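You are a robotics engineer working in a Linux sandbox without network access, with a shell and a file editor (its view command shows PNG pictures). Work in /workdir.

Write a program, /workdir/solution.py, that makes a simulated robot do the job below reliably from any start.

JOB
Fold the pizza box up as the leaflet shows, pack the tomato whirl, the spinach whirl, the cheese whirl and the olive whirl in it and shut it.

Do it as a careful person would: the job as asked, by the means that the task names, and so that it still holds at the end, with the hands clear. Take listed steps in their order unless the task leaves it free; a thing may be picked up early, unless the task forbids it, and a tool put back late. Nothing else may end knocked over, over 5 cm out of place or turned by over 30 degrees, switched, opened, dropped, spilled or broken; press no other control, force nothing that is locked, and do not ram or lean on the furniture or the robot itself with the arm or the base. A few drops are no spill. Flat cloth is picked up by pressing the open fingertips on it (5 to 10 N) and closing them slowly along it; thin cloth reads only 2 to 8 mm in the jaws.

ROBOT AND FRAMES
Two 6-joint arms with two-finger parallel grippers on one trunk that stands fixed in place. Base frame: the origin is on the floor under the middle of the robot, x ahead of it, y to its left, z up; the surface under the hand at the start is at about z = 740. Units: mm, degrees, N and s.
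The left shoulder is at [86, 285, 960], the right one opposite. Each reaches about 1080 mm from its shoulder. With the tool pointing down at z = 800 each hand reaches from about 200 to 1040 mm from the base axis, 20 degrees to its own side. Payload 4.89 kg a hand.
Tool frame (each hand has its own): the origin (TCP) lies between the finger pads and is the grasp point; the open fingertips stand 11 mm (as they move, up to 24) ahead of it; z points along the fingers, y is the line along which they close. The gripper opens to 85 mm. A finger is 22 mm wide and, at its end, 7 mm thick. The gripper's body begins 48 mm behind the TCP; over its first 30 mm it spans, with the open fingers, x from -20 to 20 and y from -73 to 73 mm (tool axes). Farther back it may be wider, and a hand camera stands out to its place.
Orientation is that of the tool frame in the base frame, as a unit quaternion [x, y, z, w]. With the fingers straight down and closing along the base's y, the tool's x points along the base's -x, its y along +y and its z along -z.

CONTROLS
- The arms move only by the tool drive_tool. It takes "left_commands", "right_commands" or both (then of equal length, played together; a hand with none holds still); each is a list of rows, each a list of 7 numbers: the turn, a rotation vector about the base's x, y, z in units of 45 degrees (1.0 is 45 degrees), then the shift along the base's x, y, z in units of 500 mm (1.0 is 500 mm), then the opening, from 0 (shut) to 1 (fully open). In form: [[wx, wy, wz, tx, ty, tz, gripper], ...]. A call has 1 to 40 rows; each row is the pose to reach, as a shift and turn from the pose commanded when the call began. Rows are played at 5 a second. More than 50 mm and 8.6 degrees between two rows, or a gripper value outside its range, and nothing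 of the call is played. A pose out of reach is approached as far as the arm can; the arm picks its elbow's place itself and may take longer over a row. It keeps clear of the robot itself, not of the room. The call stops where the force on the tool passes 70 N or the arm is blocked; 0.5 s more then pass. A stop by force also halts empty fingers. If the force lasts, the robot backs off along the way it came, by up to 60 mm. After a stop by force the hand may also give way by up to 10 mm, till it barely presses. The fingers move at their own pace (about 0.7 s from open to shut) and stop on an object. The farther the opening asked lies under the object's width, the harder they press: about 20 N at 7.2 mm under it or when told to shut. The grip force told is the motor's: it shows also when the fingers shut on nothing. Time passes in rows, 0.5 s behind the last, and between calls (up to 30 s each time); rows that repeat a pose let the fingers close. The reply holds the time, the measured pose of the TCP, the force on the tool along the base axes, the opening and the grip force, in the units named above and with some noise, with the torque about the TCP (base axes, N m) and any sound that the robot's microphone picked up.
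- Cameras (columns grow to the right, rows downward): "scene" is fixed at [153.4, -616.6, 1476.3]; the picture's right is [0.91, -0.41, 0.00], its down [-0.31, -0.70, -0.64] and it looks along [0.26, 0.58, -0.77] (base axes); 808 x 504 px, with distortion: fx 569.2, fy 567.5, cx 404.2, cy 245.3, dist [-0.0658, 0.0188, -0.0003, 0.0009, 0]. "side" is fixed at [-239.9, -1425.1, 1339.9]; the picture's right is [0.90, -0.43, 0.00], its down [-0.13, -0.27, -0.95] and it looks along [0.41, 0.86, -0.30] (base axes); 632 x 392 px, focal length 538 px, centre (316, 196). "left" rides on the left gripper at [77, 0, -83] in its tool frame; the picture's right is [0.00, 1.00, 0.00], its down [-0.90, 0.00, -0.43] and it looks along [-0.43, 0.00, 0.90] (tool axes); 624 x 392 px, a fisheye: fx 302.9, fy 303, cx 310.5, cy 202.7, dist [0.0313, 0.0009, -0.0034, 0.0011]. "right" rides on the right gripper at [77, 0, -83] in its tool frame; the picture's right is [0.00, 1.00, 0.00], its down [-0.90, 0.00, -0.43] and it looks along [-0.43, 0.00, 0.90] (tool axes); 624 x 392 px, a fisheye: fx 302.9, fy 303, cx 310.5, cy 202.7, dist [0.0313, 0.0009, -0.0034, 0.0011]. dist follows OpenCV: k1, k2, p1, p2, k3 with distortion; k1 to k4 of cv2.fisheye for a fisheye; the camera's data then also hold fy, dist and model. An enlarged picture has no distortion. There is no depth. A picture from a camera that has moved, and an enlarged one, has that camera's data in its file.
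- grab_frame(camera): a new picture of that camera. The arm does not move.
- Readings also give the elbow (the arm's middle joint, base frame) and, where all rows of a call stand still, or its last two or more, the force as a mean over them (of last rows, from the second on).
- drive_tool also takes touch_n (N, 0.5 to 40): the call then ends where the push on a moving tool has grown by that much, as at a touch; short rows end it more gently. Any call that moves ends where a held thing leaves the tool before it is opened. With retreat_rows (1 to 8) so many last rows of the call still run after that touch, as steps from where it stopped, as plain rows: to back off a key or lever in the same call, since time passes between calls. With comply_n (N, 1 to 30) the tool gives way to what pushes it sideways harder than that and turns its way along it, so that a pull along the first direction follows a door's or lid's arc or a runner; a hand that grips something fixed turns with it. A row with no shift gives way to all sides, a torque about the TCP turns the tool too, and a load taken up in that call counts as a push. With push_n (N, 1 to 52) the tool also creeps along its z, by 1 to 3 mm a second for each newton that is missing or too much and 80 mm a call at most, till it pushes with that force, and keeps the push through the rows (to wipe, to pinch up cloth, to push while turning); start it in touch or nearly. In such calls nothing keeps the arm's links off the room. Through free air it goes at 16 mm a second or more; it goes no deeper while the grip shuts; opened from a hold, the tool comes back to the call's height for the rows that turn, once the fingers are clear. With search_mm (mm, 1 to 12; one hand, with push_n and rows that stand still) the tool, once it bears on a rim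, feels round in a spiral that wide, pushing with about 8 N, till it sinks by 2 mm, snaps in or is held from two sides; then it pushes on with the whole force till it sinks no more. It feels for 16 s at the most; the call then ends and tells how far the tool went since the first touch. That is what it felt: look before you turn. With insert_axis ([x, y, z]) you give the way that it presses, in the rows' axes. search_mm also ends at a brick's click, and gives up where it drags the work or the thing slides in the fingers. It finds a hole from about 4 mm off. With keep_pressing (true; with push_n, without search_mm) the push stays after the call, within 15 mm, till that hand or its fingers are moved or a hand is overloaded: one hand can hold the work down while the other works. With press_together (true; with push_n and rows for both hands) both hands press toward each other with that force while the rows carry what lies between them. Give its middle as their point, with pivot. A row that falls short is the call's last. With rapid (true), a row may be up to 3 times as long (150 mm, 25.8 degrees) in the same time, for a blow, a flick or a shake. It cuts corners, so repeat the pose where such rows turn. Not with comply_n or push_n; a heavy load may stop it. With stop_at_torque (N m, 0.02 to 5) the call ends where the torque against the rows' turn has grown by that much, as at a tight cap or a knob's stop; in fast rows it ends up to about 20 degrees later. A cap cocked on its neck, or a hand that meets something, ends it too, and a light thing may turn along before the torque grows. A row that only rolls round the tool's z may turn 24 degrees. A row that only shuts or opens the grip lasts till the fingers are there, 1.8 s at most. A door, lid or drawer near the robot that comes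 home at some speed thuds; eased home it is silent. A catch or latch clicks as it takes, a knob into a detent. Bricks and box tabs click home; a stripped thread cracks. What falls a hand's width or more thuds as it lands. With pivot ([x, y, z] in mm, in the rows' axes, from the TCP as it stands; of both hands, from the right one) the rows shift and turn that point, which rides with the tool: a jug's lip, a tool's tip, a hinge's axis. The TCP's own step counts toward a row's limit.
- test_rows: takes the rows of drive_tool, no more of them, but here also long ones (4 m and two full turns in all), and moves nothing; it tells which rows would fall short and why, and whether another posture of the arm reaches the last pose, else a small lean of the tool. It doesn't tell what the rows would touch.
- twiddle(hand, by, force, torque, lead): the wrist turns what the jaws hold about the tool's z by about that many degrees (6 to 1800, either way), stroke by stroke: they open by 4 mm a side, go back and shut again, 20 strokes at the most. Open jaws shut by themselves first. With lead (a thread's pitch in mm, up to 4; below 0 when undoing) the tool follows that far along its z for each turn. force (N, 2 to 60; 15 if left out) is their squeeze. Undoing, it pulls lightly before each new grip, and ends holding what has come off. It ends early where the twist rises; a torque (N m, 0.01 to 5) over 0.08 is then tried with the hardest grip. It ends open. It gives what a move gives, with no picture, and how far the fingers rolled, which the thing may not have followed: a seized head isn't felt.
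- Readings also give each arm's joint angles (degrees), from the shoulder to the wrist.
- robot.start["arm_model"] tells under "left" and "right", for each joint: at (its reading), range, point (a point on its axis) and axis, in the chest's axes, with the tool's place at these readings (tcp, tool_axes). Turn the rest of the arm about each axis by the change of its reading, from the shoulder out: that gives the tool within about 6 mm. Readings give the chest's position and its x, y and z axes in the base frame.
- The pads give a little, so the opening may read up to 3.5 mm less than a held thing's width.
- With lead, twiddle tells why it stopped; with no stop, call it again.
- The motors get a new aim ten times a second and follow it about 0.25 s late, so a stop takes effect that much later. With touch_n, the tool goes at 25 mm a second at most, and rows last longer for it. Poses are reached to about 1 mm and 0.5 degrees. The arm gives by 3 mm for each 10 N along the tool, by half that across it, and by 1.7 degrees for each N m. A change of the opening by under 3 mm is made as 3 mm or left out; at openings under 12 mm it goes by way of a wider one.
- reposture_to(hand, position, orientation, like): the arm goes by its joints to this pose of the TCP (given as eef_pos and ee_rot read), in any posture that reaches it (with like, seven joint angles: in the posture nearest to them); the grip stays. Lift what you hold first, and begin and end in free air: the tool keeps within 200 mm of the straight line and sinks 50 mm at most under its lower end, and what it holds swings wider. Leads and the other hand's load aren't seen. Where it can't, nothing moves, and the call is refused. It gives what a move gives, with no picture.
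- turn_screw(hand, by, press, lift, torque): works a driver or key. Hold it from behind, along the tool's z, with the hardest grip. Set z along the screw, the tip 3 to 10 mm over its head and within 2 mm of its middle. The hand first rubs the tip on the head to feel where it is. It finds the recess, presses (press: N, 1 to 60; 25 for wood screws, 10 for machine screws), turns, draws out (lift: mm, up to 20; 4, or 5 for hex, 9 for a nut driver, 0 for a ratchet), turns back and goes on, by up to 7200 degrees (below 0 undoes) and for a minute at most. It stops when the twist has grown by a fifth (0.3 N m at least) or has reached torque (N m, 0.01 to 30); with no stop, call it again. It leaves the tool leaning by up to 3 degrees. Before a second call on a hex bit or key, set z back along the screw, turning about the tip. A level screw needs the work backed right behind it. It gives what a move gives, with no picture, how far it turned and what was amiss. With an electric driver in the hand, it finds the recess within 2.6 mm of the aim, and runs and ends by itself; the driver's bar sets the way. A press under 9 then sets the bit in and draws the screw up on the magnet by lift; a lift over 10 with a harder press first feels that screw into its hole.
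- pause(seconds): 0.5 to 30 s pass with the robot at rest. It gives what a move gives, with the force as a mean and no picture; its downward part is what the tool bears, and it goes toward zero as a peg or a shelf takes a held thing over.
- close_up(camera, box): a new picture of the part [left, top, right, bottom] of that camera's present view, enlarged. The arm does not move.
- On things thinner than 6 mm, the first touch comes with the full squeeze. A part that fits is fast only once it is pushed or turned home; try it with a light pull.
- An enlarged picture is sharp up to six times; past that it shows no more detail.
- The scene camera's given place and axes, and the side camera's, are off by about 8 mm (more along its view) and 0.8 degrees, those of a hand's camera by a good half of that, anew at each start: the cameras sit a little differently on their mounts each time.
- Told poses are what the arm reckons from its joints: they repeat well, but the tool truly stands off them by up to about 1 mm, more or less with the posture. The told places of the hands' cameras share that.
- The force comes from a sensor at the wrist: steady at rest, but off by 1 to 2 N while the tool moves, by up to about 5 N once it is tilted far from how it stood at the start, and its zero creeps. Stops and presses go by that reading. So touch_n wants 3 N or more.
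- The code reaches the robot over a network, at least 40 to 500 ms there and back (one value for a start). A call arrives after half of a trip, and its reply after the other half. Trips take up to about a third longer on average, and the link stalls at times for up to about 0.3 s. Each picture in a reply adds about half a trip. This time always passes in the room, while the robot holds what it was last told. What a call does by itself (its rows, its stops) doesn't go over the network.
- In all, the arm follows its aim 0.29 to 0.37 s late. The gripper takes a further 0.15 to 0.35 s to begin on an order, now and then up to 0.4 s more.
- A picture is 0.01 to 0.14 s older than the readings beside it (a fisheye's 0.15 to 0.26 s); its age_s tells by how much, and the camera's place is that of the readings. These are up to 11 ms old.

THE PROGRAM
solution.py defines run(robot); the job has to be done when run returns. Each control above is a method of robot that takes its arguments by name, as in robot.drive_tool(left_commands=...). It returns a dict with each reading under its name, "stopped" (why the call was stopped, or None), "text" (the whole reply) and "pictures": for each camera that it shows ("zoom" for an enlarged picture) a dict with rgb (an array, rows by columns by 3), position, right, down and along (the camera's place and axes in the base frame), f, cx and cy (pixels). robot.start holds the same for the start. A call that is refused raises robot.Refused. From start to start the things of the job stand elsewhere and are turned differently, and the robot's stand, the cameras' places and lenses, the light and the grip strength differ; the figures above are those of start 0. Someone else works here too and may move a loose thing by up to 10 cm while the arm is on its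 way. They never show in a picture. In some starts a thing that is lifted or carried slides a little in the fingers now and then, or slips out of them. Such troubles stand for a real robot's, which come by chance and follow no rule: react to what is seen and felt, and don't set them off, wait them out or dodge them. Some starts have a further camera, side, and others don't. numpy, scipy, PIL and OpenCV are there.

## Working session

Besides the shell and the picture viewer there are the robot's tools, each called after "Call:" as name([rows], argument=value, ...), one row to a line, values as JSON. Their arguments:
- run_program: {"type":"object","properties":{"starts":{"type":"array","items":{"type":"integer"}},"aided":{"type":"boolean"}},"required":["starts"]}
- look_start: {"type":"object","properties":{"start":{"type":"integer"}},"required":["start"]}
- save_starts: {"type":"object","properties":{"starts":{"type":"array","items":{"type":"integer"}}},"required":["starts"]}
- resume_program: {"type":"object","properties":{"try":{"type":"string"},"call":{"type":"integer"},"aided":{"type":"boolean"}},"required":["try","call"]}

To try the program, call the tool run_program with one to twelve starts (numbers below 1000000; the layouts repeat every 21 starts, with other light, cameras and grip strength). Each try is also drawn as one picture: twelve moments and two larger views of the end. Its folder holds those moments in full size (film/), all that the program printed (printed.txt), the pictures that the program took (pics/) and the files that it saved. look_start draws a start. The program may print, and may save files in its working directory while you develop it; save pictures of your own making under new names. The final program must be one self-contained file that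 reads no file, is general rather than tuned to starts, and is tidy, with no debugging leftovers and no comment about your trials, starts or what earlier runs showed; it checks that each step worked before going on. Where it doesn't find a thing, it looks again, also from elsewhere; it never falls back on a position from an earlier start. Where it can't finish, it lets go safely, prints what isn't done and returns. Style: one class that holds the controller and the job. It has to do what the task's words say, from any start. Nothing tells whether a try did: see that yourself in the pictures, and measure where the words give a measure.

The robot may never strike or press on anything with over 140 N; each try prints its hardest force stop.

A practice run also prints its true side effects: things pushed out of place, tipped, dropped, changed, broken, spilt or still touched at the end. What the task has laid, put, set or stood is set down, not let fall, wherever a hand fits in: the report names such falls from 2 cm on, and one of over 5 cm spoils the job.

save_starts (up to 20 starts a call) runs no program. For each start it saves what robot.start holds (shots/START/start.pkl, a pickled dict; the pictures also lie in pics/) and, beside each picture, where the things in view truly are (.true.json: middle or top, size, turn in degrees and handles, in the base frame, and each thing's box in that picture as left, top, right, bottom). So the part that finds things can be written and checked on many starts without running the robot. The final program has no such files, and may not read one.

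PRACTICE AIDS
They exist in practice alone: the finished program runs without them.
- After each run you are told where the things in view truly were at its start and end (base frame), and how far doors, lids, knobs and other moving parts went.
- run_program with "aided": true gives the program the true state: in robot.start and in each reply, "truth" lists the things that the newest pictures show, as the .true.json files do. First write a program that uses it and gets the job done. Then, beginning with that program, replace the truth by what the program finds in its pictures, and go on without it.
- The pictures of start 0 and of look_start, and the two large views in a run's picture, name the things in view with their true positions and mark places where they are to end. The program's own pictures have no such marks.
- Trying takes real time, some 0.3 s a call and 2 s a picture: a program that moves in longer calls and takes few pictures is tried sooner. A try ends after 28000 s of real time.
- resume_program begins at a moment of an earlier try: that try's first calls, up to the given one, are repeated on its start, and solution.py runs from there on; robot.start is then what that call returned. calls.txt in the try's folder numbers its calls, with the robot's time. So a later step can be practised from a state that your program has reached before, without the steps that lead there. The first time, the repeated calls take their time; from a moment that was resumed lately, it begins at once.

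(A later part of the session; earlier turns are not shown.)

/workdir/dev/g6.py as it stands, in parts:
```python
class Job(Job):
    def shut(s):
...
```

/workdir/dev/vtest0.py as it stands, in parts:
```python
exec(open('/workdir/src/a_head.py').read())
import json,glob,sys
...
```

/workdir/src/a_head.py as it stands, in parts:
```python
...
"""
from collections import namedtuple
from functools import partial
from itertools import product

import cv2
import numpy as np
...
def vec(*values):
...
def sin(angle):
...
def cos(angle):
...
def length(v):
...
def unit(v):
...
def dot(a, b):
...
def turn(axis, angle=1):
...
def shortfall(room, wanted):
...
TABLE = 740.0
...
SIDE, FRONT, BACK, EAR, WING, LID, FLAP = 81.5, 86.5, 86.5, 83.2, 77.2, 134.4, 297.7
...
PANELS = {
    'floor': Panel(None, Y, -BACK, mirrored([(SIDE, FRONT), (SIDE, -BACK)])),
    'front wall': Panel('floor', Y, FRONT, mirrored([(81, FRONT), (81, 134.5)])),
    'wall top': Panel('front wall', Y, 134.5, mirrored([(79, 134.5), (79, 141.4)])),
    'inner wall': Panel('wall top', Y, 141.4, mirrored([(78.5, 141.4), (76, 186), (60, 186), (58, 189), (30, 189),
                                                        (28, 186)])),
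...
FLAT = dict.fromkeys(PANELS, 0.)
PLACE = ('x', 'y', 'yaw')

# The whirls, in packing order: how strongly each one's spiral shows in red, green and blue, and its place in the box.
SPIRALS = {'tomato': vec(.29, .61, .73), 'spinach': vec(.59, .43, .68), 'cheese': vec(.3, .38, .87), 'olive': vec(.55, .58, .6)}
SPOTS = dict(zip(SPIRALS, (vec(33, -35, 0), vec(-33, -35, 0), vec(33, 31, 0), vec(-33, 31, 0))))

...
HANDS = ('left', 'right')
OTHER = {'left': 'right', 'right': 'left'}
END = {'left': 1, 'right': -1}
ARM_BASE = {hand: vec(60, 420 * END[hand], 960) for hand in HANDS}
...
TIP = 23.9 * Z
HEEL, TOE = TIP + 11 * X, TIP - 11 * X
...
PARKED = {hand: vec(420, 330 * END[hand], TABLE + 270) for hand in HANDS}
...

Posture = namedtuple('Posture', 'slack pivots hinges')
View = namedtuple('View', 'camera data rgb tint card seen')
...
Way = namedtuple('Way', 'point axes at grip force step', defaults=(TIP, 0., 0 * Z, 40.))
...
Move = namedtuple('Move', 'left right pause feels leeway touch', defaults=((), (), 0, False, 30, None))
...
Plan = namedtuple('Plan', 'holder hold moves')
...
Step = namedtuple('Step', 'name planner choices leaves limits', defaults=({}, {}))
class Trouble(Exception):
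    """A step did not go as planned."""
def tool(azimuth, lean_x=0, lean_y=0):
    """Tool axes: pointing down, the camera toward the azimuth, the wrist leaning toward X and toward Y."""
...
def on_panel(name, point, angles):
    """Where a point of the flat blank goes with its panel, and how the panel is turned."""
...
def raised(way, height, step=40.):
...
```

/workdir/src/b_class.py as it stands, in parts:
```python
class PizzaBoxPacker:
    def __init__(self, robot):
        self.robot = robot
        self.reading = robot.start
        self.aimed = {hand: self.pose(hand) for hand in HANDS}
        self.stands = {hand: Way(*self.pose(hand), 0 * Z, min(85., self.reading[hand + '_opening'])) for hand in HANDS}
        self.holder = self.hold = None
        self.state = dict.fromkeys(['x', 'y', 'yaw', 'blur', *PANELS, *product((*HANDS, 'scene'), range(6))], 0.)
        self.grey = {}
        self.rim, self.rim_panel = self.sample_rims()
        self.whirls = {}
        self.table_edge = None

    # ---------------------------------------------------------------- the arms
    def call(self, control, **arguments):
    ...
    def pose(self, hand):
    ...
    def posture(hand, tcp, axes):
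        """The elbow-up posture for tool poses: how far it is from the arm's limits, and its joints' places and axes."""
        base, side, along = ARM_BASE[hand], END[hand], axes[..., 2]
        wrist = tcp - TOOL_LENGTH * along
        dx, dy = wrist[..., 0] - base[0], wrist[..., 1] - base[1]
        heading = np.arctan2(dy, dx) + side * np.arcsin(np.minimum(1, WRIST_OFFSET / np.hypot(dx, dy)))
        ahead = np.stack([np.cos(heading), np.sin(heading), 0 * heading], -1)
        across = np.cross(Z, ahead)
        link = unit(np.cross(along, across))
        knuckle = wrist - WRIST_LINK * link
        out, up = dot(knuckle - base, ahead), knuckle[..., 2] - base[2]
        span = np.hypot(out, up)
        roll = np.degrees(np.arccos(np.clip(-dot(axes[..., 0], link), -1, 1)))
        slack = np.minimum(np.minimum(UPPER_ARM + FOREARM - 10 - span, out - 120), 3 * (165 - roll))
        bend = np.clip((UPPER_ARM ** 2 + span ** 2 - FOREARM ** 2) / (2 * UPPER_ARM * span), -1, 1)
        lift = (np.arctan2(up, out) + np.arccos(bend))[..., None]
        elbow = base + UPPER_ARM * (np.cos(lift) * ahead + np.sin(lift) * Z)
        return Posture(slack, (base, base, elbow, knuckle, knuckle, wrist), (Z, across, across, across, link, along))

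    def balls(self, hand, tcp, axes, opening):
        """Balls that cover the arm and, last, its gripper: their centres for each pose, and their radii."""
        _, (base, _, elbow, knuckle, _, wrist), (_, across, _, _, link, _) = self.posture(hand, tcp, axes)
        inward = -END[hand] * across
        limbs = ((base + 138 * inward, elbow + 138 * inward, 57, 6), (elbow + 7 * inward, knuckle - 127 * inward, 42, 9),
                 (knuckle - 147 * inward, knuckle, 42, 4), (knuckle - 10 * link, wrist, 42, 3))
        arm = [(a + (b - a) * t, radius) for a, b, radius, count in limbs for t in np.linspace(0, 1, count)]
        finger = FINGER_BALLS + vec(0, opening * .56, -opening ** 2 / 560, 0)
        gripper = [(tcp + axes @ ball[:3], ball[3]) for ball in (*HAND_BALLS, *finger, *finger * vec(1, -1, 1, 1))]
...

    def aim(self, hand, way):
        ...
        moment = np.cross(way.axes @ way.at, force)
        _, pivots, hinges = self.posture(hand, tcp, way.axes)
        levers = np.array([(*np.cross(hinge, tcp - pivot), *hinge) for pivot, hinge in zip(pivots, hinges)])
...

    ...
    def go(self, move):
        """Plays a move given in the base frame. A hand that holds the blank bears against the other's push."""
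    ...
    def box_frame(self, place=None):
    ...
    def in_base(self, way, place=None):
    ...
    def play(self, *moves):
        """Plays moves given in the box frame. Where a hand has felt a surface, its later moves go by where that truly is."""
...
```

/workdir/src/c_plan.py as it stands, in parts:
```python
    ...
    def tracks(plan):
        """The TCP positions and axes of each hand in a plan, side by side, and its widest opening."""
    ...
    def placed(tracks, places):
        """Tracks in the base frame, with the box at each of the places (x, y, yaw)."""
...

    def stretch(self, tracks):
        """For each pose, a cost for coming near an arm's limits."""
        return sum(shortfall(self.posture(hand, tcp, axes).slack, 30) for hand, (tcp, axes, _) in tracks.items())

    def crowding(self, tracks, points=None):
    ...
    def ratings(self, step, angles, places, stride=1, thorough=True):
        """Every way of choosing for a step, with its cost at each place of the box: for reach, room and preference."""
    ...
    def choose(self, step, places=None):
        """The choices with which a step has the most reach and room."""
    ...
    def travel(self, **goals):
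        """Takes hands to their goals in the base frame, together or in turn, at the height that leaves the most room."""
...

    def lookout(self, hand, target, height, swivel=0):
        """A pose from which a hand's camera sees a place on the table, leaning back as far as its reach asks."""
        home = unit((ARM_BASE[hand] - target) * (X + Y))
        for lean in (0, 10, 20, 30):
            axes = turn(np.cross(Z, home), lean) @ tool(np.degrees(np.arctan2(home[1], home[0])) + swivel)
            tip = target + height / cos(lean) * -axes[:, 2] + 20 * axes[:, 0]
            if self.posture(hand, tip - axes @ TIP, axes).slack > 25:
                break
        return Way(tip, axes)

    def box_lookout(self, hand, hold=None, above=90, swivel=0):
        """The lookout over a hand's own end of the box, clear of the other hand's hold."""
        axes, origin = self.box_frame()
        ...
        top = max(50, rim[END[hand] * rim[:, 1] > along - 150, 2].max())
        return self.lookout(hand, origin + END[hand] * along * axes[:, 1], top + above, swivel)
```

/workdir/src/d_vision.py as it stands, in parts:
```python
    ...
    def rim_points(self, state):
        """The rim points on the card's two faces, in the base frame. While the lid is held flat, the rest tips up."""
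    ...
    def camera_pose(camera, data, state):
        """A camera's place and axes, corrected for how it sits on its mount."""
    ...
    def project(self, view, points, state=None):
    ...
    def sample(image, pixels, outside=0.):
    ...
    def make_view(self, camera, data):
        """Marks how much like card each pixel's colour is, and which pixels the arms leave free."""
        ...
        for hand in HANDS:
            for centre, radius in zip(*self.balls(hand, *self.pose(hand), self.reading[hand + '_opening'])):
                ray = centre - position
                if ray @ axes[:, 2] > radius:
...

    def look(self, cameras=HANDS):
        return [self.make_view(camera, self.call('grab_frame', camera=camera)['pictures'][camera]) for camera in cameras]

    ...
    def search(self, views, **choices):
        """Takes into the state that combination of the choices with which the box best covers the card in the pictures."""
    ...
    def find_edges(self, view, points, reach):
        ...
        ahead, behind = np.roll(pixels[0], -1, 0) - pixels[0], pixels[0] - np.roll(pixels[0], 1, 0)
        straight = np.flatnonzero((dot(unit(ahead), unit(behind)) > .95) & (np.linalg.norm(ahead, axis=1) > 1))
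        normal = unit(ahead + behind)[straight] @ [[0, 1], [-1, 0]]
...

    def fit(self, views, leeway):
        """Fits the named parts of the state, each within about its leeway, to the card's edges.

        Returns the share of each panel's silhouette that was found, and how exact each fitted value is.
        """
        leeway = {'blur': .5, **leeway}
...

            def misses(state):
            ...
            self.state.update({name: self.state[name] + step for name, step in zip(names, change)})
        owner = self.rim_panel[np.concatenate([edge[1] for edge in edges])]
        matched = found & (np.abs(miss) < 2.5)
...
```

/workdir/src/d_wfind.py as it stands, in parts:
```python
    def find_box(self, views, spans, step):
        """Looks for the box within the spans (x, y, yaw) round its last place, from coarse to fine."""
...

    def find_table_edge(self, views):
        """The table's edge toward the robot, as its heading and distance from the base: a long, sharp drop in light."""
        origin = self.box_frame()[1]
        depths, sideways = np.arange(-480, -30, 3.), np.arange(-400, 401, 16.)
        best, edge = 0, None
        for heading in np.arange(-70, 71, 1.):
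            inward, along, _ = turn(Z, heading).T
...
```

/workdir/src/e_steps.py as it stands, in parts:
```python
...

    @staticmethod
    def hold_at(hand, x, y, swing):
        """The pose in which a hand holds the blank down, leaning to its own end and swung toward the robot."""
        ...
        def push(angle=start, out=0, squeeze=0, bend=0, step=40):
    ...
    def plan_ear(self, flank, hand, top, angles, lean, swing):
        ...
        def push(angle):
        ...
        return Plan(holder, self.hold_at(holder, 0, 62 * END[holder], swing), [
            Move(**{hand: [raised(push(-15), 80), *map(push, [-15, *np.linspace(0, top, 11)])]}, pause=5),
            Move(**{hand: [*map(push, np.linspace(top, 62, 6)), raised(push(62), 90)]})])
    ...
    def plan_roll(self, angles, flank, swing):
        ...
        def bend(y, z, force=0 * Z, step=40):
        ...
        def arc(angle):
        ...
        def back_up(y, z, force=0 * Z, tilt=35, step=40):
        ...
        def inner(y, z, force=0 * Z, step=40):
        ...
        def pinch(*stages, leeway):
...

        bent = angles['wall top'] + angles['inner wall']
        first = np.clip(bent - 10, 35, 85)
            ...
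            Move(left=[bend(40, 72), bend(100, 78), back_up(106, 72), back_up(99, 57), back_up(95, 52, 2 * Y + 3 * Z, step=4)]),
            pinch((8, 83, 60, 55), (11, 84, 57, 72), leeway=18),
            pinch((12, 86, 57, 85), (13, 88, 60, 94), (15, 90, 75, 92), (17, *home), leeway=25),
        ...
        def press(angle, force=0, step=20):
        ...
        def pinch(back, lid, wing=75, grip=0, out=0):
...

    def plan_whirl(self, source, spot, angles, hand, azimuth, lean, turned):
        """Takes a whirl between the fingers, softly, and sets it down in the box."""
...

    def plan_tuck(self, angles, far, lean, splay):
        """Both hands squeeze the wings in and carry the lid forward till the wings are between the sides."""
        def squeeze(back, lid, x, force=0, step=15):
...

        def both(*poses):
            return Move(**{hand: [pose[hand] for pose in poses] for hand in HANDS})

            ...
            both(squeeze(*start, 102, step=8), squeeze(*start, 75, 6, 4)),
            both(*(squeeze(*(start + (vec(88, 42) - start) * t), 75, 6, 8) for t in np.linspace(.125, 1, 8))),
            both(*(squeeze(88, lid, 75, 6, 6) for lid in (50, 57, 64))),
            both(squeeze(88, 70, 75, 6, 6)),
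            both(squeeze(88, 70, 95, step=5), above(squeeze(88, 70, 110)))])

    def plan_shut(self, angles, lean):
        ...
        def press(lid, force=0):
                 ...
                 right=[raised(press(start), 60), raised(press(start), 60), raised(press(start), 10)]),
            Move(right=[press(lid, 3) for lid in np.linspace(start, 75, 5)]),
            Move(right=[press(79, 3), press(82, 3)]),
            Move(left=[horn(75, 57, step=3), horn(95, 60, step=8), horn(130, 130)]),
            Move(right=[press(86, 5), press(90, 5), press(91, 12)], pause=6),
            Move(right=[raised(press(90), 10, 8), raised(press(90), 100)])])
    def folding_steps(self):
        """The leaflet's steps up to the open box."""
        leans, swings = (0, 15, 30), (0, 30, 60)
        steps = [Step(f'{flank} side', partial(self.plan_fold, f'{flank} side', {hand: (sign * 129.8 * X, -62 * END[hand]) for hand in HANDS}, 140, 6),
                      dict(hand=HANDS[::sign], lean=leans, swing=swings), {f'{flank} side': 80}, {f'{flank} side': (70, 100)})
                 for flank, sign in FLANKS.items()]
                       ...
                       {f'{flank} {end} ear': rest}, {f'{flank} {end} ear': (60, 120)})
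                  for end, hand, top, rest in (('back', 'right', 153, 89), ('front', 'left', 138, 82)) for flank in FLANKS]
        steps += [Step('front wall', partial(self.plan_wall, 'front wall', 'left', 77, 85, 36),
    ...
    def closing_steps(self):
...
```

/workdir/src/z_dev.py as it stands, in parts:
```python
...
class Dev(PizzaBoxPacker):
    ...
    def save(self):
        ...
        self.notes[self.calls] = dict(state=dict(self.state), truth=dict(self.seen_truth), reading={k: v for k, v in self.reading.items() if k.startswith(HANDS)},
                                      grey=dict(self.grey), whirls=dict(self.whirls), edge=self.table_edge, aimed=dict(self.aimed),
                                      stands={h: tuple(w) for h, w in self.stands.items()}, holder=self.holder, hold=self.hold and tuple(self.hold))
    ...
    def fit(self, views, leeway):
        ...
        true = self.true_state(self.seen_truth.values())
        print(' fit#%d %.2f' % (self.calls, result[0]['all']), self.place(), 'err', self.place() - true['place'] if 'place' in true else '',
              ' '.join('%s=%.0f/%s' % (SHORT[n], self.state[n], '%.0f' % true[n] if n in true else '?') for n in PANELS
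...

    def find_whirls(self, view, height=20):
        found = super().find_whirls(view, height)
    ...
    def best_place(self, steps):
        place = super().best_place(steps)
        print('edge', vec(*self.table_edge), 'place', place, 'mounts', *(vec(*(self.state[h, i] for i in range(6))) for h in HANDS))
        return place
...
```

View /workdir/m.png

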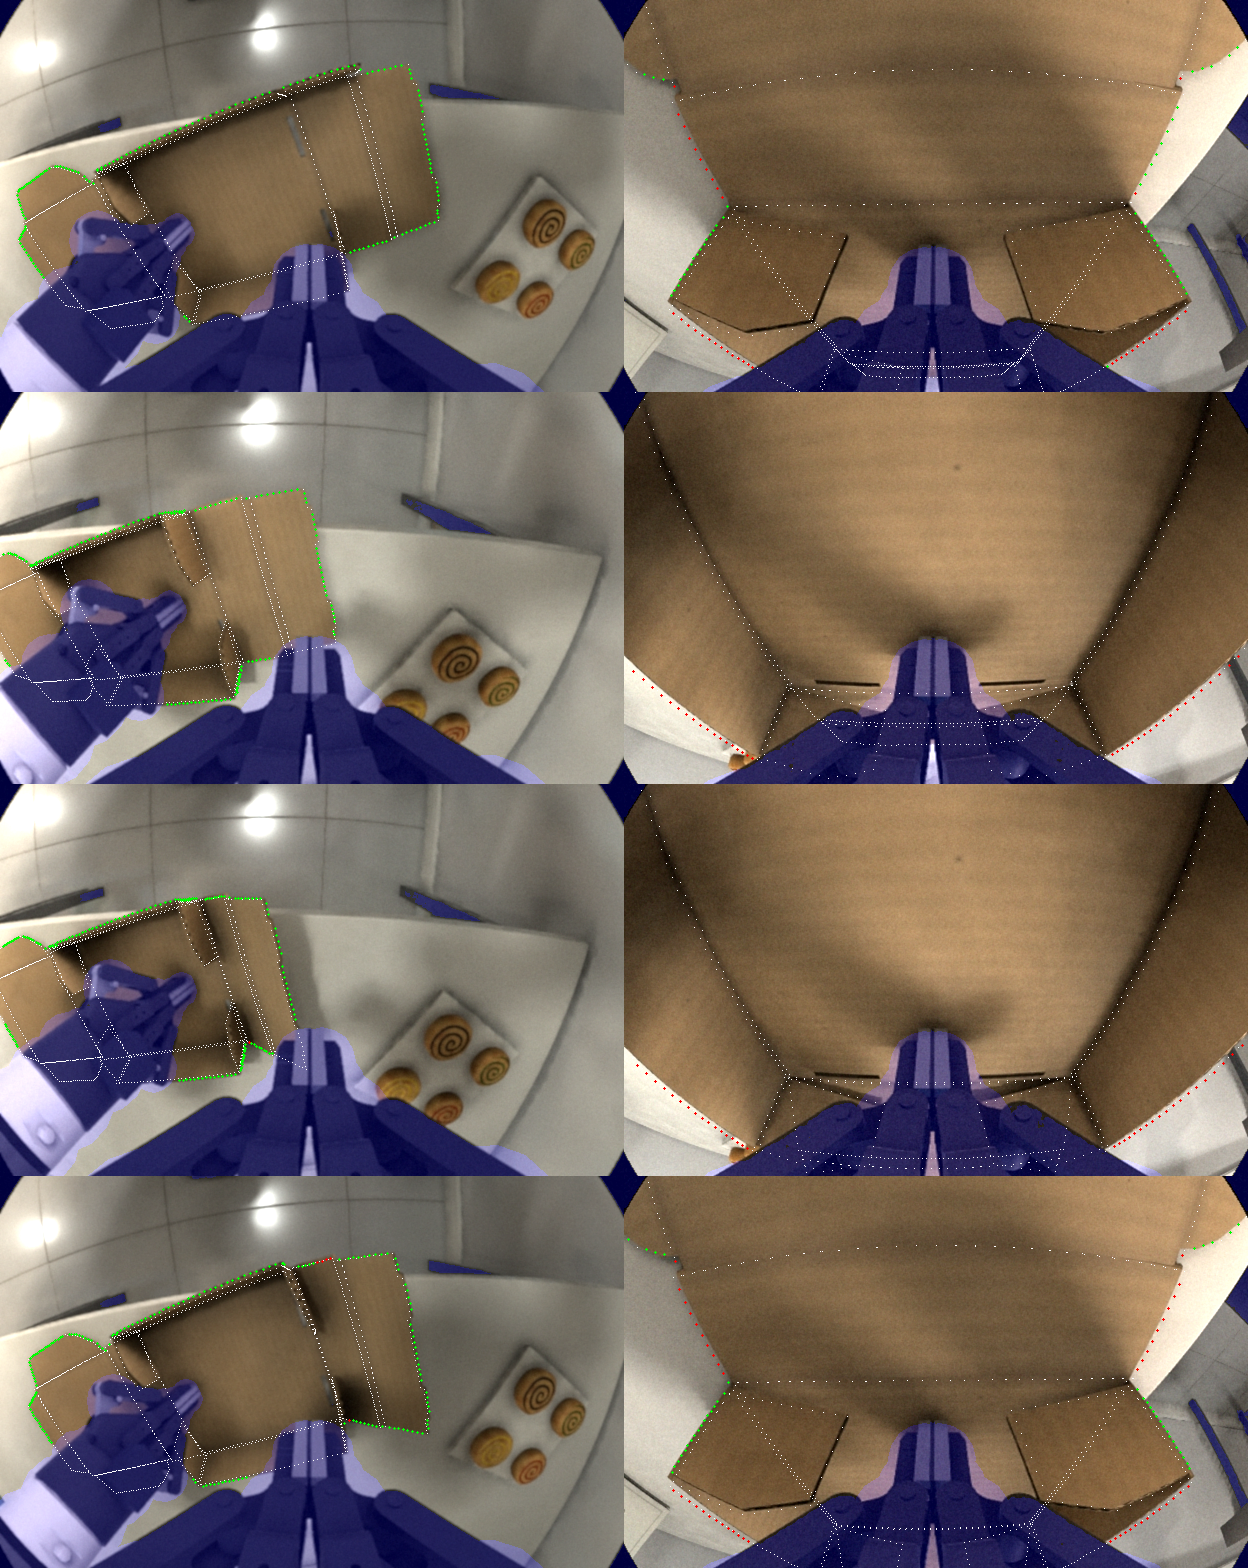

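```bash
cd /workdir; cp -r src snap/src_048; python3 - <<'E'
import re
def sub(f, a, b, n=1):
    s=open(f).read(); assert s.count(a)>=1, (f,a); assert n!=1 or s.count(a)==1, (f,a,s.count(a)); open(f,'w').write(s.replace(a,b))
H,B,C,V,W,S=['src/'+n for n in ('a_head.py','b_class.py','c_plan.py','d_vision.py','d_wfind.py','e_steps.py')]
sub(H,"from collections import namedtuple\nfrom functools import partial\nfrom itertools import product\n","from collections import namedtuple\nfrom contextlib import suppress\nfrom functools import partial\nfrom itertools import cycle, product\n")
sub(H,"""# The whirls, in packing order: how strongly each one's spiral shows in red, green and blue, and its place in the box.
""","""# The whirls, in packing order, with how strongly each one's spiral shows in red, green and blue; and their places.
""")
sub(H,"SPOTS = dict(zip(SPIRALS, (vec(33, -35, 0), vec(-33, -35, 0), vec(33, 31, 0), vec(-33, 31, 0))))",
 "SPOTS = np.array([(33, -35, 0), (-33, -35, 0), (33, 31, 0), (-33, 31, 0)], float)\nON_BOARD, IN_BOX = 21.5, 14.5\nSOFT_GRIP = 47")
sub(H,"'slack pivots hinges'","'slack housing pivots hinges'")
sub(B,"        self.table_edge = None\n","        self.views = []\n        self.table_edge = None\n        self.wall = self.wall_limit(0)\n")
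sub(B,"out - 120)","out - 148)")
sub(B,"        return Posture(slack, (base, base, elbow, knuckle, knuckle, wrist), (Z, across, across, across, link, along))",
"""        return Posture(slack, knuckle + 147 * side * across, (base, base, elbow, knuckle, knuckle, wrist),
                       (Z, across, across, across, link, along))""")
sub(B,"_, (base, _, elbow, knuckle, _, wrist), (_, across, _, _, link, _) = self.posture","_, housing, (base, _, elbow, knuckle, _, wrist), (_, across, _, _, link, _) = self.posture")
sub(B,"(knuckle - 147 * inward, knuckle, 42, 4)","(housing, knuckle, 42, 4)")
sub(B,"_, pivots, hinges = self.posture","_, _, pivots, hinges = self.posture")
sub(B,"""    @staticmethod
    def posture(""","""    def holds_whirl(self, hand):
        return self.reading[hand + '_grip_force'] > .8 and 35 < self.reading[hand + '_opening'] < 57

    @staticmethod
    def posture(""")
sub(C,'''    def stretch(self, tracks):
        """For each pose, a cost for coming near an arm's limits."""
        return sum(shortfall(self.posture(hand, tcp, axes).slack, 30) for hand, (tcp, axes, _) in tracks.items())
''','''    def wall_limit(self, heading, table_end=0):
        """The direction along the table to its left, where a wall may stand, and how far the left arm may go that way."""
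        start, along = self.robot.start, turn(Z, heading) @ Y
        posture = self.posture('left', vec(*start['left_eef_pos']), Rotation.from_quat(start['left_ee_rot']).as_matrix())
        return along, max(table_end + 10, posture.housing @ along + 42, ARM_BASE['left'] @ along + 60)

    def stretch(self, tracks):
        """For each pose, a cost for coming near an arm's limits or the wall."""
        along, limit = self.wall
        postures = [self.posture(hand, tcp, axes) for hand, (tcp, axes, _) in tracks.items()]
        return sum(shortfall(arm.slack, 30) + 3 * shortfall(limit - 42 - arm.housing @ along, 15) for arm in postures)
''')
s=open(C).read(); i=s.index('    def lookout('); j=s.index('    def box_lookout(')
s=s[:i]+'''    def lookout(self, hand, target, height, swivel=0):
        """A pose from which a hand's camera sees a place on the table, leaning back and keeping off the wall as need be."""
        home = unit((ARM_BASE[hand] - target) * (X + Y))

        def rated(shift, lean):
            axes = turn(np.cross(Z, home), lean) @ tool(np.degrees(np.arctan2(home[1], home[0])) + swivel)
            tip = target - shift * self.wall[0] - height / cos(lean) * axes[:, 2] + 20 * axes[:, 0]
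            return self.stretch({hand: (tip - axes @ TIP, axes, 0)}) + (shift + lean) / 10, Way(tip, axes)

        return min((rated(*pick) for pick in product(range(0, 301, 25), (0, 10, 20, 30))), key=lambda rating: rating[0])[1]

'''+s[j:]
open(C,'w').write(s)
sub(C,"return self.lookout(hand, origin + END[hand] * along * axes[:, 1], top + above, swivel)",
"""way = self.lookout(hand, origin + END[hand] * along * axes[:, 1], top + above, swivel)
        return way._replace(grip=SOFT_GRIP) if self.holds_whirl(hand) else way""")
sub(V,"""            for centre, radius in zip(*self.balls(hand, *self.pose(hand), self.reading[hand + '_opening'])):
""","""            tcp, tool_axes = self.pose(hand)
            whirl = [(tcp + 12 * tool_axes[:, 2], 33)] if self.holds_whirl(hand) else []
            for centre, radius in (*zip(*self.balls(hand, tcp, tool_axes, self.reading[hand + '_opening'])), *whirl):
""")
sub(V,"""        return [self.make_view(camera, self.call('grab_frame', camera=camera)['pictures'][camera]) for camera in cameras]""",
"""        self.views = [self.make_view(camera, self.call('grab_frame', camera=camera)['pictures'][camera]) for camera in cameras]
        return self.views""")
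sub(V,"straight = np.flatnonzero((dot(unit(ahead), unit(behind)) > .95) & (np.linalg.norm(ahead, axis=1) > 1))",
"""straight = np.flatnonzero((dot(unit(ahead), unit(behind)) > .95) & (length(ahead) > 1)
                                  & (length(points[0] - view.data['position']) > 118))""")
sub(W,'''    def find_table_edge(self, views):
        """The table's edge toward the robot, as its heading and distance from the base: a long, sharp drop in light."""
        origin = self.box_frame()[1]
''','''    def find_table_edge(self, views, origin, headings):
        """An edge of the table near a point on it, as a heading and a distance from the base: a long, sharp drop in light."""
''')
sub(W,"for heading in np.arange(-70, 71, 1.):","for heading in headings:")
s=open(W).read(); i=s.index('    def find_whirls(')
s=s[:i]+'''    def find_whirls(self, view, height=ON_BOARD):
        """The whirls in a picture, by name: round, more orange than what lies about them, with a spiral of their colour."""
        pitch, steps = 1.5, np.arange(-220, 221)
        camera = self.camera_pose(view.camera, view.data, self.state)[0]
        points = camera * (X + Y) + TABLE * Z + pitch * (steps[:, None, None] * X + steps[:, None] * Y)
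        slant = length((points - camera)[..., :2]) / (camera[2] - TABLE)
        low, middle, top = (self.project(view, points + (height + rise) * Z) for rise in (-7, 0, 7))
        radius = pitch * np.hypot(*np.mgrid[-26:27, -26:27])

        def mean(image, inner, outer):
            ring = (inner <= radius) & (radius <= outer)
            return cv2.filter2D(image.astype(np.float32), -1, ring / ring.sum())

        dough = np.log(view.rgb[..., 0]) + 2 * np.clip(view.tint, 0, .7)
        dough = np.min([cv2.morphologyEx(self.sample(dough, pixels), cv2.MORPH_CLOSE, np.ones((3, 3))) for pixels in (low, top)], 0)
        contrast = ((mean(dough, 21, 25) - mean(dough, 29, 33)) * (mean(self.sample(view.tint, middle) > .52, 0, 24) > .75)
                    * (mean(self.sample(view.seen, middle), 0, 24) > .8) * (slant < np.where(self.inside(points), .9, 1.6)))
        colours = np.log(np.stack([self.sample(view.rgb[..., i], top, 4.) for i in range(3)], -1))
        detail = colours - cv2.GaussianBlur(colours, (0, 0), 3)
        found = {}
        while contrast.max() > .2:
            centre = points[np.unravel_index(contrast.argmax(), contrast.shape)]
            distance = length(points - centre)
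            spiral = detail[distance < 17].std(0)
            name = max(SPIRALS, key=lambda kind: unit(SPIRALS[kind]) @ spiral)
            if length(spiral) > .12 and (contrast.max() > .55 or self.inside(centre)):
                found.setdefault(name, centre)
            contrast[distance < 48] = 0
        return found

    def in_box_frame(self, points):
        axes, origin = self.box_frame()
        return (points - origin) @ axes

    def inside(self, points):
        return np.abs(self.in_box_frame(points))[..., :2].max(-1) < 62
'''
open(W,'w').write(s)

# steps
sub(S,"[raised(push(-15), 80), *map(push, [-15, *np.linspace(0, top, 11)])]","[raised(push(-25), 80), *map(push, [-25, -12, *np.linspace(0, top, 11)])]")
sub(S,"for hand in HANDS}, 140, 6)","for hand in HANDS}, 151, 6)")
sub(S,"{f'{flank} side': 80}, {f'{flank} side': (70, 100)})","{f'{flank} side': 86}, {f'{flank} side': (76, 100)})")
sub(S,"('back', 'right', 153, 89)","('back', 'right', 152, 91)")
s=open(S).read(); i=s.index("        bent = angles['wall top'] + angles['inner wall']"); j=s.index("            pinch((8, 83, 60, 55)")
s=s[:i]+'''        def stand_up(angle, rise=0):
            point, turned = on_panel('front wall', vec(-43 * side, FRONT + 38 + rise, 0), {'front wall': angle})
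            return Way(point, tool(90, 0, 35), TOE, force=-4 * (angle > angles['front wall']) * turned @ Z, step=8)

        bent = min(85, angles['wall top'] + angles['inner wall'])
        hold, home = self.hold_at('right', 0, -62, swing), (90, 90, 90)
        take_over = [raised(hold, 68), inner(0, 105)]
        if bent < 25:
            y, z = arc(35)
            bending = [
                Move(left=[bend(182, 120), bend(182, 48), bend(y + 33, z - 2, step=15), bend(y + 4, z, 3 * (Y + Z), 8),
                           bend(y - 11, z, 3 * Y + 5 * Z, 6), *(bend(*arc(a), vec(0, -2, 4.5 / sin(a)), 6) for a in range(35, 86, 10))]),
                Move(right=[*take_over, inner(55, 80), inner(55, 61, 4 * Z, 6)], leeway=15),
                Move(left=[bend(40, 72), bend(100, 78), back_up(106, 72), back_up(99, 57), back_up(95, 52, 2 * Y + 3 * Z, step=4)])]
        else:
            beside = stand_up(30)._replace(point=vec(-43 * side, 160, 22), step=40)
            bending = [
                Move(left=[raised(beside, 100), beside, *map(stand_up, range(32, 89, 8)), stand_up(90, 18),
                           back_up(92, 53.5, 3 * Y + 10 * Z, step=3)]),
                Move(right=[*take_over, inner(arc(bent)[0] + 10, 105), *(inner(*arc(a) + vec(10, 10), step=8) for a in (bent, 85)),
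                            inner(55, 61, 4 * Z, 6)], leeway=15)]
        return Plan('right', hold, [
            *bending,
'''+s[j:]
i=s.index("    def plan_whirl("); j=s.index("    def plan_tuck(")
s=s[:i]+'''    def plan_whirl(self, name, angles, hand, azimuth, lean, turned):
        """Takes a whirl between the fingers, softly, and brings it over a free corner of the box."""
        source = self.in_box_frame(self.whirls[name]) + (22 + 11 * sin(lean)) * Z
        gaps = length(SPOTS[:, None] - self.other_whirls(name)).min(1)
        spot = SPOTS[np.argmax(np.minimum(gaps, 55))]

        def pick(back, grip, step=40):
            axes = turn(Z, azimuth) @ tool(0, lean)
            return Way(source - back * axes[:, 2], axes, 10 * Z, grip, step=step)

        def put(height):
            return Way(spot + height * Z, turn(Z, 180 - END[hand] * turned) @ tool(0, max(0, lean - 20)), 10 * Z, SOFT_GRIP, step=30)

        held = pick(0, SOFT_GRIP)
        return Plan(None, None, [
            Move(**{hand: [pick(90, 72), pick(40, 72)]}), Move(**{hand: [pick(0, 72, 5)]}, touch=5), Move(**{hand: [held] * 6}),
            Move(**{hand: [raised(held, 12, 6), raised(held, 56, 30)]}), Move(**{hand: [put(78)]}), Move(**{hand: [put(16)]})])

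    def plan_drag(self, angles, across, left_swing, right_swing):
        """Both hands press on the blank, far apart, so that it slides with them."""
        presses = {'left': self.hold_at('left', -30, 110, left_swing), 'right': self.hold_at('right', across, -250, right_swing)}
        return Plan(None, None, [Move(**{
            hand: [raised(way, 90), raised(way, 12), way._replace(point=way.point + .6 * Z, force=15 * Z, step=4)]
            for hand, way in presses.items()})])

'''+s[j:]
open(S,'w').write(s)
sub(S,"""        def both(*poses):
            return Move(**{hand: [pose[hand] for pose in poses] for hand in HANDS})""","""        def both(*poses, touch=None):
            return Move(**{hand: [pose[hand] for pose in poses] for hand in HANDS}, touch=touch)""")
sub(S,"for t in np.linspace(.125, 1, 8))),","for t in np.linspace(.125, 1, 8)), touch=18),")
sub(S,"""            both(*(squeeze(88, lid, 75, 6, 6) for lid in (50, 57, 64))),
            both(squeeze(88, 70, 75, 6, 6)),
""","""            both(*(squeeze(88, lid, 75, 6, 6) for lid in (50, 57, 64, 70)), touch=18),
""")
sub(S,"""            Move(right=[press(lid, 3) for lid in np.linspace(start, 75, 5)]),
            Move(right=[press(79, 3), press(82, 3)]),
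""","""            Move(right=[press(lid, 3) for lid in (*np.linspace(start, 75, 5), 79, 82)], touch=20),
""")
sub(S,"press(91, 12)], pause=6),","press(91, 12)], pause=6, touch=30),")
E
cat > src/f_job.py <<'E'

    # ---------------------------------------------------------------- looking about

    def measure(self, views, changed=()):
        """Fits the box's place and its bent panels to the pictures, and says whether they show it so."""
        for name in changed:
            self.search(views, **{name: [self.state[name], *range(0, 110, 8)]})
        bent = {name: 10 if name in changed else 3 for name in PANELS if self.state[name] or name in changed}
        return self.fit(views, {'x': 4, 'y': 4, 'yaw': 2, **bent}) > .7

    def locate(self, **expected):
        """Looks at the box, and for it if need be. Says whether it was where it had been."""
        before, place = dict(self.state), self.place()
        for attempt in range(4):
            if attempt:
                self.travel(**{hand: self.box_lookout(hand, above=120 + 30 * attempt, swivel=40 * (attempt - 2)) for hand in HANDS})
            views = self.look()
            for moved, angles in product((False, True), [expected, {}] if expected else [{}]):
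                self.state = {**before, **angles}
                if moved:
                    self.find_box(views, (120, 120, 30), 40)
                if self.measure(views, expected):
                    return not attempt and length(self.place() - place) < 8
        self.state = before
        raise Trouble('the box is not to be seen as it should be')

    def survey(self):
        """Finds the blank, learns how the hand cameras sit on their mounts, and finds the table's edge."""
        first = [self.make_view(camera, data) for camera, data in self.robot.start['pictures'].items() if camera != 'side']
        for swivels in ((-60, 60, 0), (-40, 70, 15), (-70, 40, -15)):
            self.state.update(x=650., y=-100., yaw=0.)
            self.find_box(first, (300, 420, 60), 60)
            views = []
            for swivel, above in zip(swivels, (170, 130, 90)):
                self.travel(**{hand: self.box_lookout(hand, above=above, swivel=END[hand] * swivel) for hand in HANDS})
                views += self.look()
            self.find_box(views, (20, 20, 6), 20)
            mounts = {(hand, i): 5 if i < 3 else .7 for hand in HANDS for i in range(6)}
            support = self.fit(views, {'x': 15, 'y': 15, 'yaw': 5, **mounts})
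            self.table_edge = self.find_table_edge(views, self.box_frame()[1], np.arange(-70, 71, 1.))
            if support > .85 and self.table_edge:
                self.wall = self.wall_limit(self.table_edge[0])
                return
            first = views[-2:] + self.look(['scene'])
        raise Trouble('the blank or the table is not to be seen')

    def look_over(self, place, swivel=0):
        """Takes the nearer hand, its fingers open, over a place on the table and the other one out of its way."""
        hand = min(HANDS, key=lambda hand: length(ARM_BASE[hand] - place) - 60 * END[hand])
        self.travel(**{hand: self.lookout(hand, place, 150, swivel)._replace(grip=85), OTHER[hand]: self.parked(OTHER[hand])})
        return hand

    def seek_whirls(self, names):
        """Looks where the whirls were last seen and then about the table, till the named ones are found."""
        heading, distance = self.table_edge
        inward, along, _ = turn(Z, heading).T
        beside = self.box_frame()[1] @ along
        places = [self.whirls[name] for name in names if name in self.whirls][:1]
        places += [(distance + depth) * inward + (beside + offset) * along + TABLE * Z
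                   for depth, offset in ((220, 340), (120, 200), (300, 420), (100, 420), (250, 120), (100, 0), (220, -250))]
        missing = set(names)
        for place, swivel in zip(places, cycle((0, 40, -40))):
            found = self.find_whirls(*self.look([self.look_over(place, swivel)]))
            self.whirls.update(found)
            missing -= set(found)
            if not missing:
                return
        raise Trouble(f'not to be seen: {", ".join(sorted(missing))} whirl')

    # ---------------------------------------------------------------- making room

    def best_place(self, steps):
        """The place for the blank from which all steps are best reached, clear of the whirls and the back of the table."""
        heading, distance = self.table_edge
        inward, along, _ = turn(Z, heading).T
        start = self.place()
        grid = np.array(list(product(np.arange(80, 126, 15), np.arange(-150, 151, 15), np.arange(-24, 25, 4))))
        centres = (distance + grid[:, :1]) * inward + (start[:2] @ along[:2] + grid[:, 1:2]) * along
        places = np.column_stack([centres[:, :2], heading + grid[:, 2]])
        cost = (120 - grid[:, 0]) / 10 + np.abs(grid[:, 1]) / 50 + np.abs(grid[:, 2]) / 4

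        def outline(places, points):
            return self.placed({'box': (points, np.eye(3), 0)}, places)['box'][0]

        cost += 5 * shortfall(distance + 265 - (outline(places, self.rim[::3]) @ inward).max(1), 10)
        cost += 5 * shortfall(outline(places, vec(-30, -170, 0)[None])[:, 0] @ inward - distance, 30)
        whirls = np.array(list(self.whirls.values()))
        for t, wanted in ((.3, 60), (.6, 70), (1, 95)):
            gap = self.gap(outline(start + t * (places - start), self.rim[::3]), np.zeros(1), whirls, 0)
            cost += 10 * shortfall(gap, wanted)
        total = cost
        for count, thorough in ((500, False), (30, True)):
            keep = np.argsort(total)[:count]
            places, cost, total, angles = places[keep], cost[keep], cost[keep], dict(FLAT)
            for step in steps:
                total = total + np.min([rating for _, rating in self.ratings(step, angles, places, 3, thorough)], 0)
                angles.update(step.leaves)
        return places[total.argmin()]

    def drag_to(self, goal):
        """Slides the flat blank to its working place."""
        step = Step('drag', self.plan_drag, dict(across=(-30, 10, 50), left_swing=(0, 30, 60), right_swing=(0, 30)))
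        for _ in range(4):
            if (np.abs(goal - self.place()) < (10, 10, 2.5)).all():
                return
            with self.guarded('sliding the blank'):
                down, = step.planner(self.state, **self.choose(step, np.linspace(self.place(), goal, 7))).moves
                self.approach(down)
                self.play(down)
                self.go(Move(*([self.in_base(ways[-1]._replace(step=12), place) for place in np.linspace(self.place(), goal, 7)]
                               for ways in (down.left, down.right))))
                self.state.update(zip(PLACE, goal))
            self.travel(**{hand: self.box_lookout(hand) for hand in HANDS})
            self.locate()

    def make_ready(self):
        """Finds the things of the job and the table's left end, and lays the blank where both arms reach it well."""
        self.survey()
        self.seek_whirls(SPIRALS)
        heading = self.table_edge[0]
        end = self.find_table_edge(self.views, np.mean(list(self.whirls.values()), 0), [heading - 90])
        self.wall = self.wall_limit(heading, -end[1] if end else 0)
        self.drag_to(self.best_place(self.folding_steps() + self.closing_steps()))

    # ---------------------------------------------------------------- folding

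    @contextmanager
    def guarded(self, what):
        """Where something goes wrong, says so and lifts the hands that are not holding the box, slowly at first."""
        try:
            yield
        except Trouble as trouble:
            print(f'{what}: {trouble}')
            self.go(Move(**{hand: [raised(self.stands[hand], 15, 8), raised(self.stands[hand], 70, 25)]
                            for hand in HANDS if hand != self.holder}))

    def approach(self, move, watch=None):
        """Takes the hands to where a move begins, and follows the box if it has been moved meanwhile."""
        for _ in range(3):
            goals = {hand: self.in_base(getattr(move, hand)[0]) for hand in HANDS if getattr(move, hand)}
            self.travel(**goals, **{hand: self.box_lookout(hand, watch) for hand in HANDS if watch and hand not in goals})
            if self.holder or self.locate():
                return
        raise Trouble('the box does not keep still')

    def take_hold(self, hand, hold):
        """Puts a hand down on the box to hold it, while the other one watches."""
        if hand == self.holder and np.allclose(hold.point, self.hold.point) and np.allclose(hold.axes, self.hold.axes):
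            return
        down = Move(**{hand: [raised(hold, 100), raised(hold, 55)]})
        self.approach(down, hold)
        self.play(down, Move(**{hand: [raised(hold, 12)]}, touch=8), Move(**{hand: [hold]}))
        self.holder, self.hold = hand, hold
        if not self.locate():
            self.holder = self.hold = None
            raise Trouble('the box has moved')

    def work(self, step):
        """Does a step, looks at the result, and does it again if need be."""
        for _ in range(4):
            with self.guarded(step.name):
                plan = partial(step.planner, **self.choose(step))
                holder, hold, _ = plan(self.state)
                if holder:
                    self.take_hold(holder, hold)
                self.approach(plan(self.state).moves[0])
                self.play(*plan(self.state).moves)
            self.travel(**{hand: self.box_lookout(hand, self.hold) for hand in HANDS if hand != self.holder})
            self.locate(**step.leaves)
            if all(low <= self.state[name] <= high for name, (low, high) in step.limits.items()):
                return
        raise Trouble('it does not stay as it should')

    # ---------------------------------------------------------------- packing

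    @staticmethod
    def parked(hand):
        return Way(PARKED[hand], tool(180))

    def other_whirls(self, name):
        return self.in_box_frame(np.array([place for other, place in self.whirls.items() if other != name]))

    def packed(self, name):
        """Whether a whirl lies in a corner of the box, where it leaves room for the others."""
        return self.inside(self.whirls[name]) and np.abs(self.in_box_frame(self.whirls[name]) - SPOTS.mean(0))[:2].min() > 24

    def grip_choices(self, name):
        """The hands and the directions from which a whirl can be taken without touching the others or the box."""
        rim = self.in_box_frame(self.rim_points(self.state)[1]) * vec(1, 1, .3)
        azimuths = np.array(sorted(range(90, 271, 15), key=lambda azimuth: abs(azimuth - 185)))
        fingers = self.in_box_frame(self.whirls[name]) + 43 * np.array([[turn(Z, a) @ (side * Y) for side in (1, -1)] for a in azimuths])
        room = np.minimum(self.gap(fingers, np.zeros(1), self.other_whirls(name), 27), self.gap(fingers, np.zeros(1), rim, 2))
        return dict(hand=HANDS, azimuth=azimuths[room >= min(17, room.max() - 2)], lean=(0, 10, 20, 30), turned=(45, -45))

    def set_down(self, hand):
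        """Lowers a held whirl till it lies, and lets it go."""
        tcp, axes = self.pose(hand)
        with suppress(Trouble):
            self.go(Move(**{hand: [Way(tcp * (X + Y) + (TABLE + 26) * Z, axes, 0 * Z, SOFT_GRIP, step=5)]}, touch=5))
        way = self.stands[hand]._replace(grip=60)
        self.go(Move(**{hand: [*[way] * 5, raised(way, 35, 15), raised(way, 90)]}))

    def carry(self, name):
        """Takes a whirl from where it lies to the box, looking before it grips and before it sets down."""
        choices = self.choose(Step(name, partial(self.plan_whirl, name), self.grip_choices(name)))
        hand, plan = choices['hand'], partial(self.plan_whirl, name, self.state, **choices)
        source, hover = self.whirls[name], self.in_base(getattr(plan().moves[0], hand)[0])
        self.travel(**{hand: hover, OTHER[hand]: self.parked(OTHER[hand])})
        found = self.find_whirls(*self.look([hand]), IN_BOX if self.inside(source) else ON_BOARD)
        self.whirls.update(found)
        if name not in found or length(found[name] - source) > 15:
            raise Trouble('it is not where it was')
        near, down, grip, lift, bring, _ = plan().moves
        self.play(near, down, grip)
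        try:
            self.play(lift)
            if self.holds_whirl(hand):
                self.play(bring)
                if not self.locate():
                    self.approach(bring)
                self.play(bring)
            if not self.holds_whirl(hand):
                raise Trouble('it is not in the fingers')
        except Trouble:
            self.whirls[name] = self.pose(hand)[0] * (X + Y) + TABLE * Z
            if self.holds_whirl(hand):
                self.travel(**{hand: Way(source + 90 * Z, hover.axes, 0 * Z, SOFT_GRIP)})
                self.set_down(hand)
                self.whirls[name] = source
            raise
        self.set_down(hand)

    def pack(self, name):
        """Packs a whirl, and sees to it that those before it still lie as they should."""
        names = list(SPIRALS)[:list(SPIRALS).index(name) + 1]
        waiting = [name]
        for _ in range(7):
            with self.guarded(f'{waiting[0]} whirl'):
                self.carry(waiting[0])
            hand = self.look_over(self.box_frame()[1])
            self.locate()
            found = self.find_whirls(self.views[HANDS.index(hand)], IN_BOX)
            self.whirls.update(found)
            if set(names) - set(found):
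                self.seek_whirls([name for name in names if name not in found])
            waiting = [name for name in names if not self.packed(name)]
            if not waiting:
                return
        raise Trouble('it does not get into the box')

    # ---------------------------------------------------------------- the job

    def do_job(self):
        tasks = [('finding the blank', self.make_ready),
                 *((step.name, partial(self.work, step)) for step in self.folding_steps()),
                 *((f'{name} whirl', partial(self.pack, name)) for name in SPIRALS),
                 *((step.name, partial(self.work, step)) for step in self.closing_steps())]
        for index, (name, task) in enumerate(tasks):
            try:
                task()
            except (Trouble, self.robot.Refused) as trouble:
                print(f'{name}: {trouble}\nNot done: {", ".join(name for name, _ in tasks[index:])}.')
                break
        else:
            print('The box is folded, packed and shut.')
        with suppress(Trouble, self.robot.Refused):
            self.travel(**{hand: self.parked(hand) for hand in HANDS})


def run(robot):
    PizzaBoxPacker(robot).do_job()
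E
python3 - <<'E'
def sub(f, a, b):
    s=open(f).read(); assert s.count(a)==1, (f,a,s.count(a)); open(f,'w').write(s.replace(a,b))
sub('/workdir/src/a_head.py','from contextlib import suppress','from contextlib import contextmanager, suppress')
V='/workdir/src/d_vision.py'
s=open(V).read(); i=s.index("        owner = self.rim_panel[np.concatenate")
s=s[:i]+"        return (found & (np.abs(miss) < 2.5)).sum() / (len(miss) + 10)\n"
open(V,'w').write(s)
sub(V,'''        """Fits the named parts of the state, each within about its leeway, to the card's edges.

        Returns the share of each panel's silhouette that was found, and how exact each fitted value is.
        """''','''        """Fits the named parts of the state, each within about its leeway, to the card's edges; returns the share found."""''')
D='/workdir/src/z_dev.py'
sub(D,"result[0]['all']","result")
sub(D,"def find_whirls(self, view, height=20):","def find_whirls(self, view, height=ON_BOARD):")
sub(D,"edge=self.table_edge,","edge=self.table_edge, wall=self.wall,")
sub(D,"print('edge', vec(*self.table_edge),","print('edge', vec(*self.table_edge), 'wall %.0f' % self.wall[1],")
E
cat dev/t12.py; grep -n "PizzaBoxPacker\|Fake" dev/offl.py
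```

```text
exec(open('/workdir/dev/offl.py').read())
EDGES=[280,280,580,530,380,380,480,530,580,480,480,530,580,580,480,680,580,530,630,580,530]
def setup(s):
    j,st=shot(s); T=truth(s); b=T['pizza box']
    j.state.update(x=b['centre'][0],y=b['centre'][1],yaw=b['yaw']%360-180); j.table_edge=(-45 if s in (7,11) else 0,EDGES[s])
    j.whirls={n:vec(*T[n+' whirl']['centre'][:2],TABLE) for n in SPIRALS}
    return j
if __name__=='__main__':
  for s in map(int,sys.argv[1:]) if sys.argv[1:] else range(21):
    j=setup(s); t=time.time(); steps=j.folding_steps()+j.closing_steps(); p0=j.place(); p=j.best_place(steps); t=time.time()-t
    j.state.update(zip(PLACE,p)); o=[]
    gapw=j.gap(j.rim_points(j.state)[0],np.zeros(1),np.array(list(j.whirls.values())),0)
    for step in steps:
        c=j.choose(step); tr=j.placed(j.tracks(step.planner(j.state,**c)),p[None])
        r=min(j.posture(h,*tr[h][:2]).slack.min() for h in tr); g=j.gap(*j.balls('left',*tr['left']),*j.balls('right',*tr['right'])).min()
        if r<25 or (g<15 and step.name!='inner wall') or g<0 or any(v!=list(step.choices[k])[0] for k,v in c.items()): o.append('%s(%s)%.0f/%.0f'%(step.name,','.join(str(v)[:2] for v in c.values()),r,g))
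        j.state.update(step.leaves)
    print(s,p0,p,'w%.0f %.1fs'%(gapw,t),*o)
6:class Fake:
9:    st=pickle.load(open(f'/workdir/shots/{s}/start.pkl','rb')); return PizzaBoxPacker(Fake(st)),st
46:        j=PizzaBoxPacker(Fake(n['reading'])); j.state.update(n['state']); j.grey=dict(n['grey']); j.whirls=dict(n['whirls']); j.table_edge=n['edge']
```

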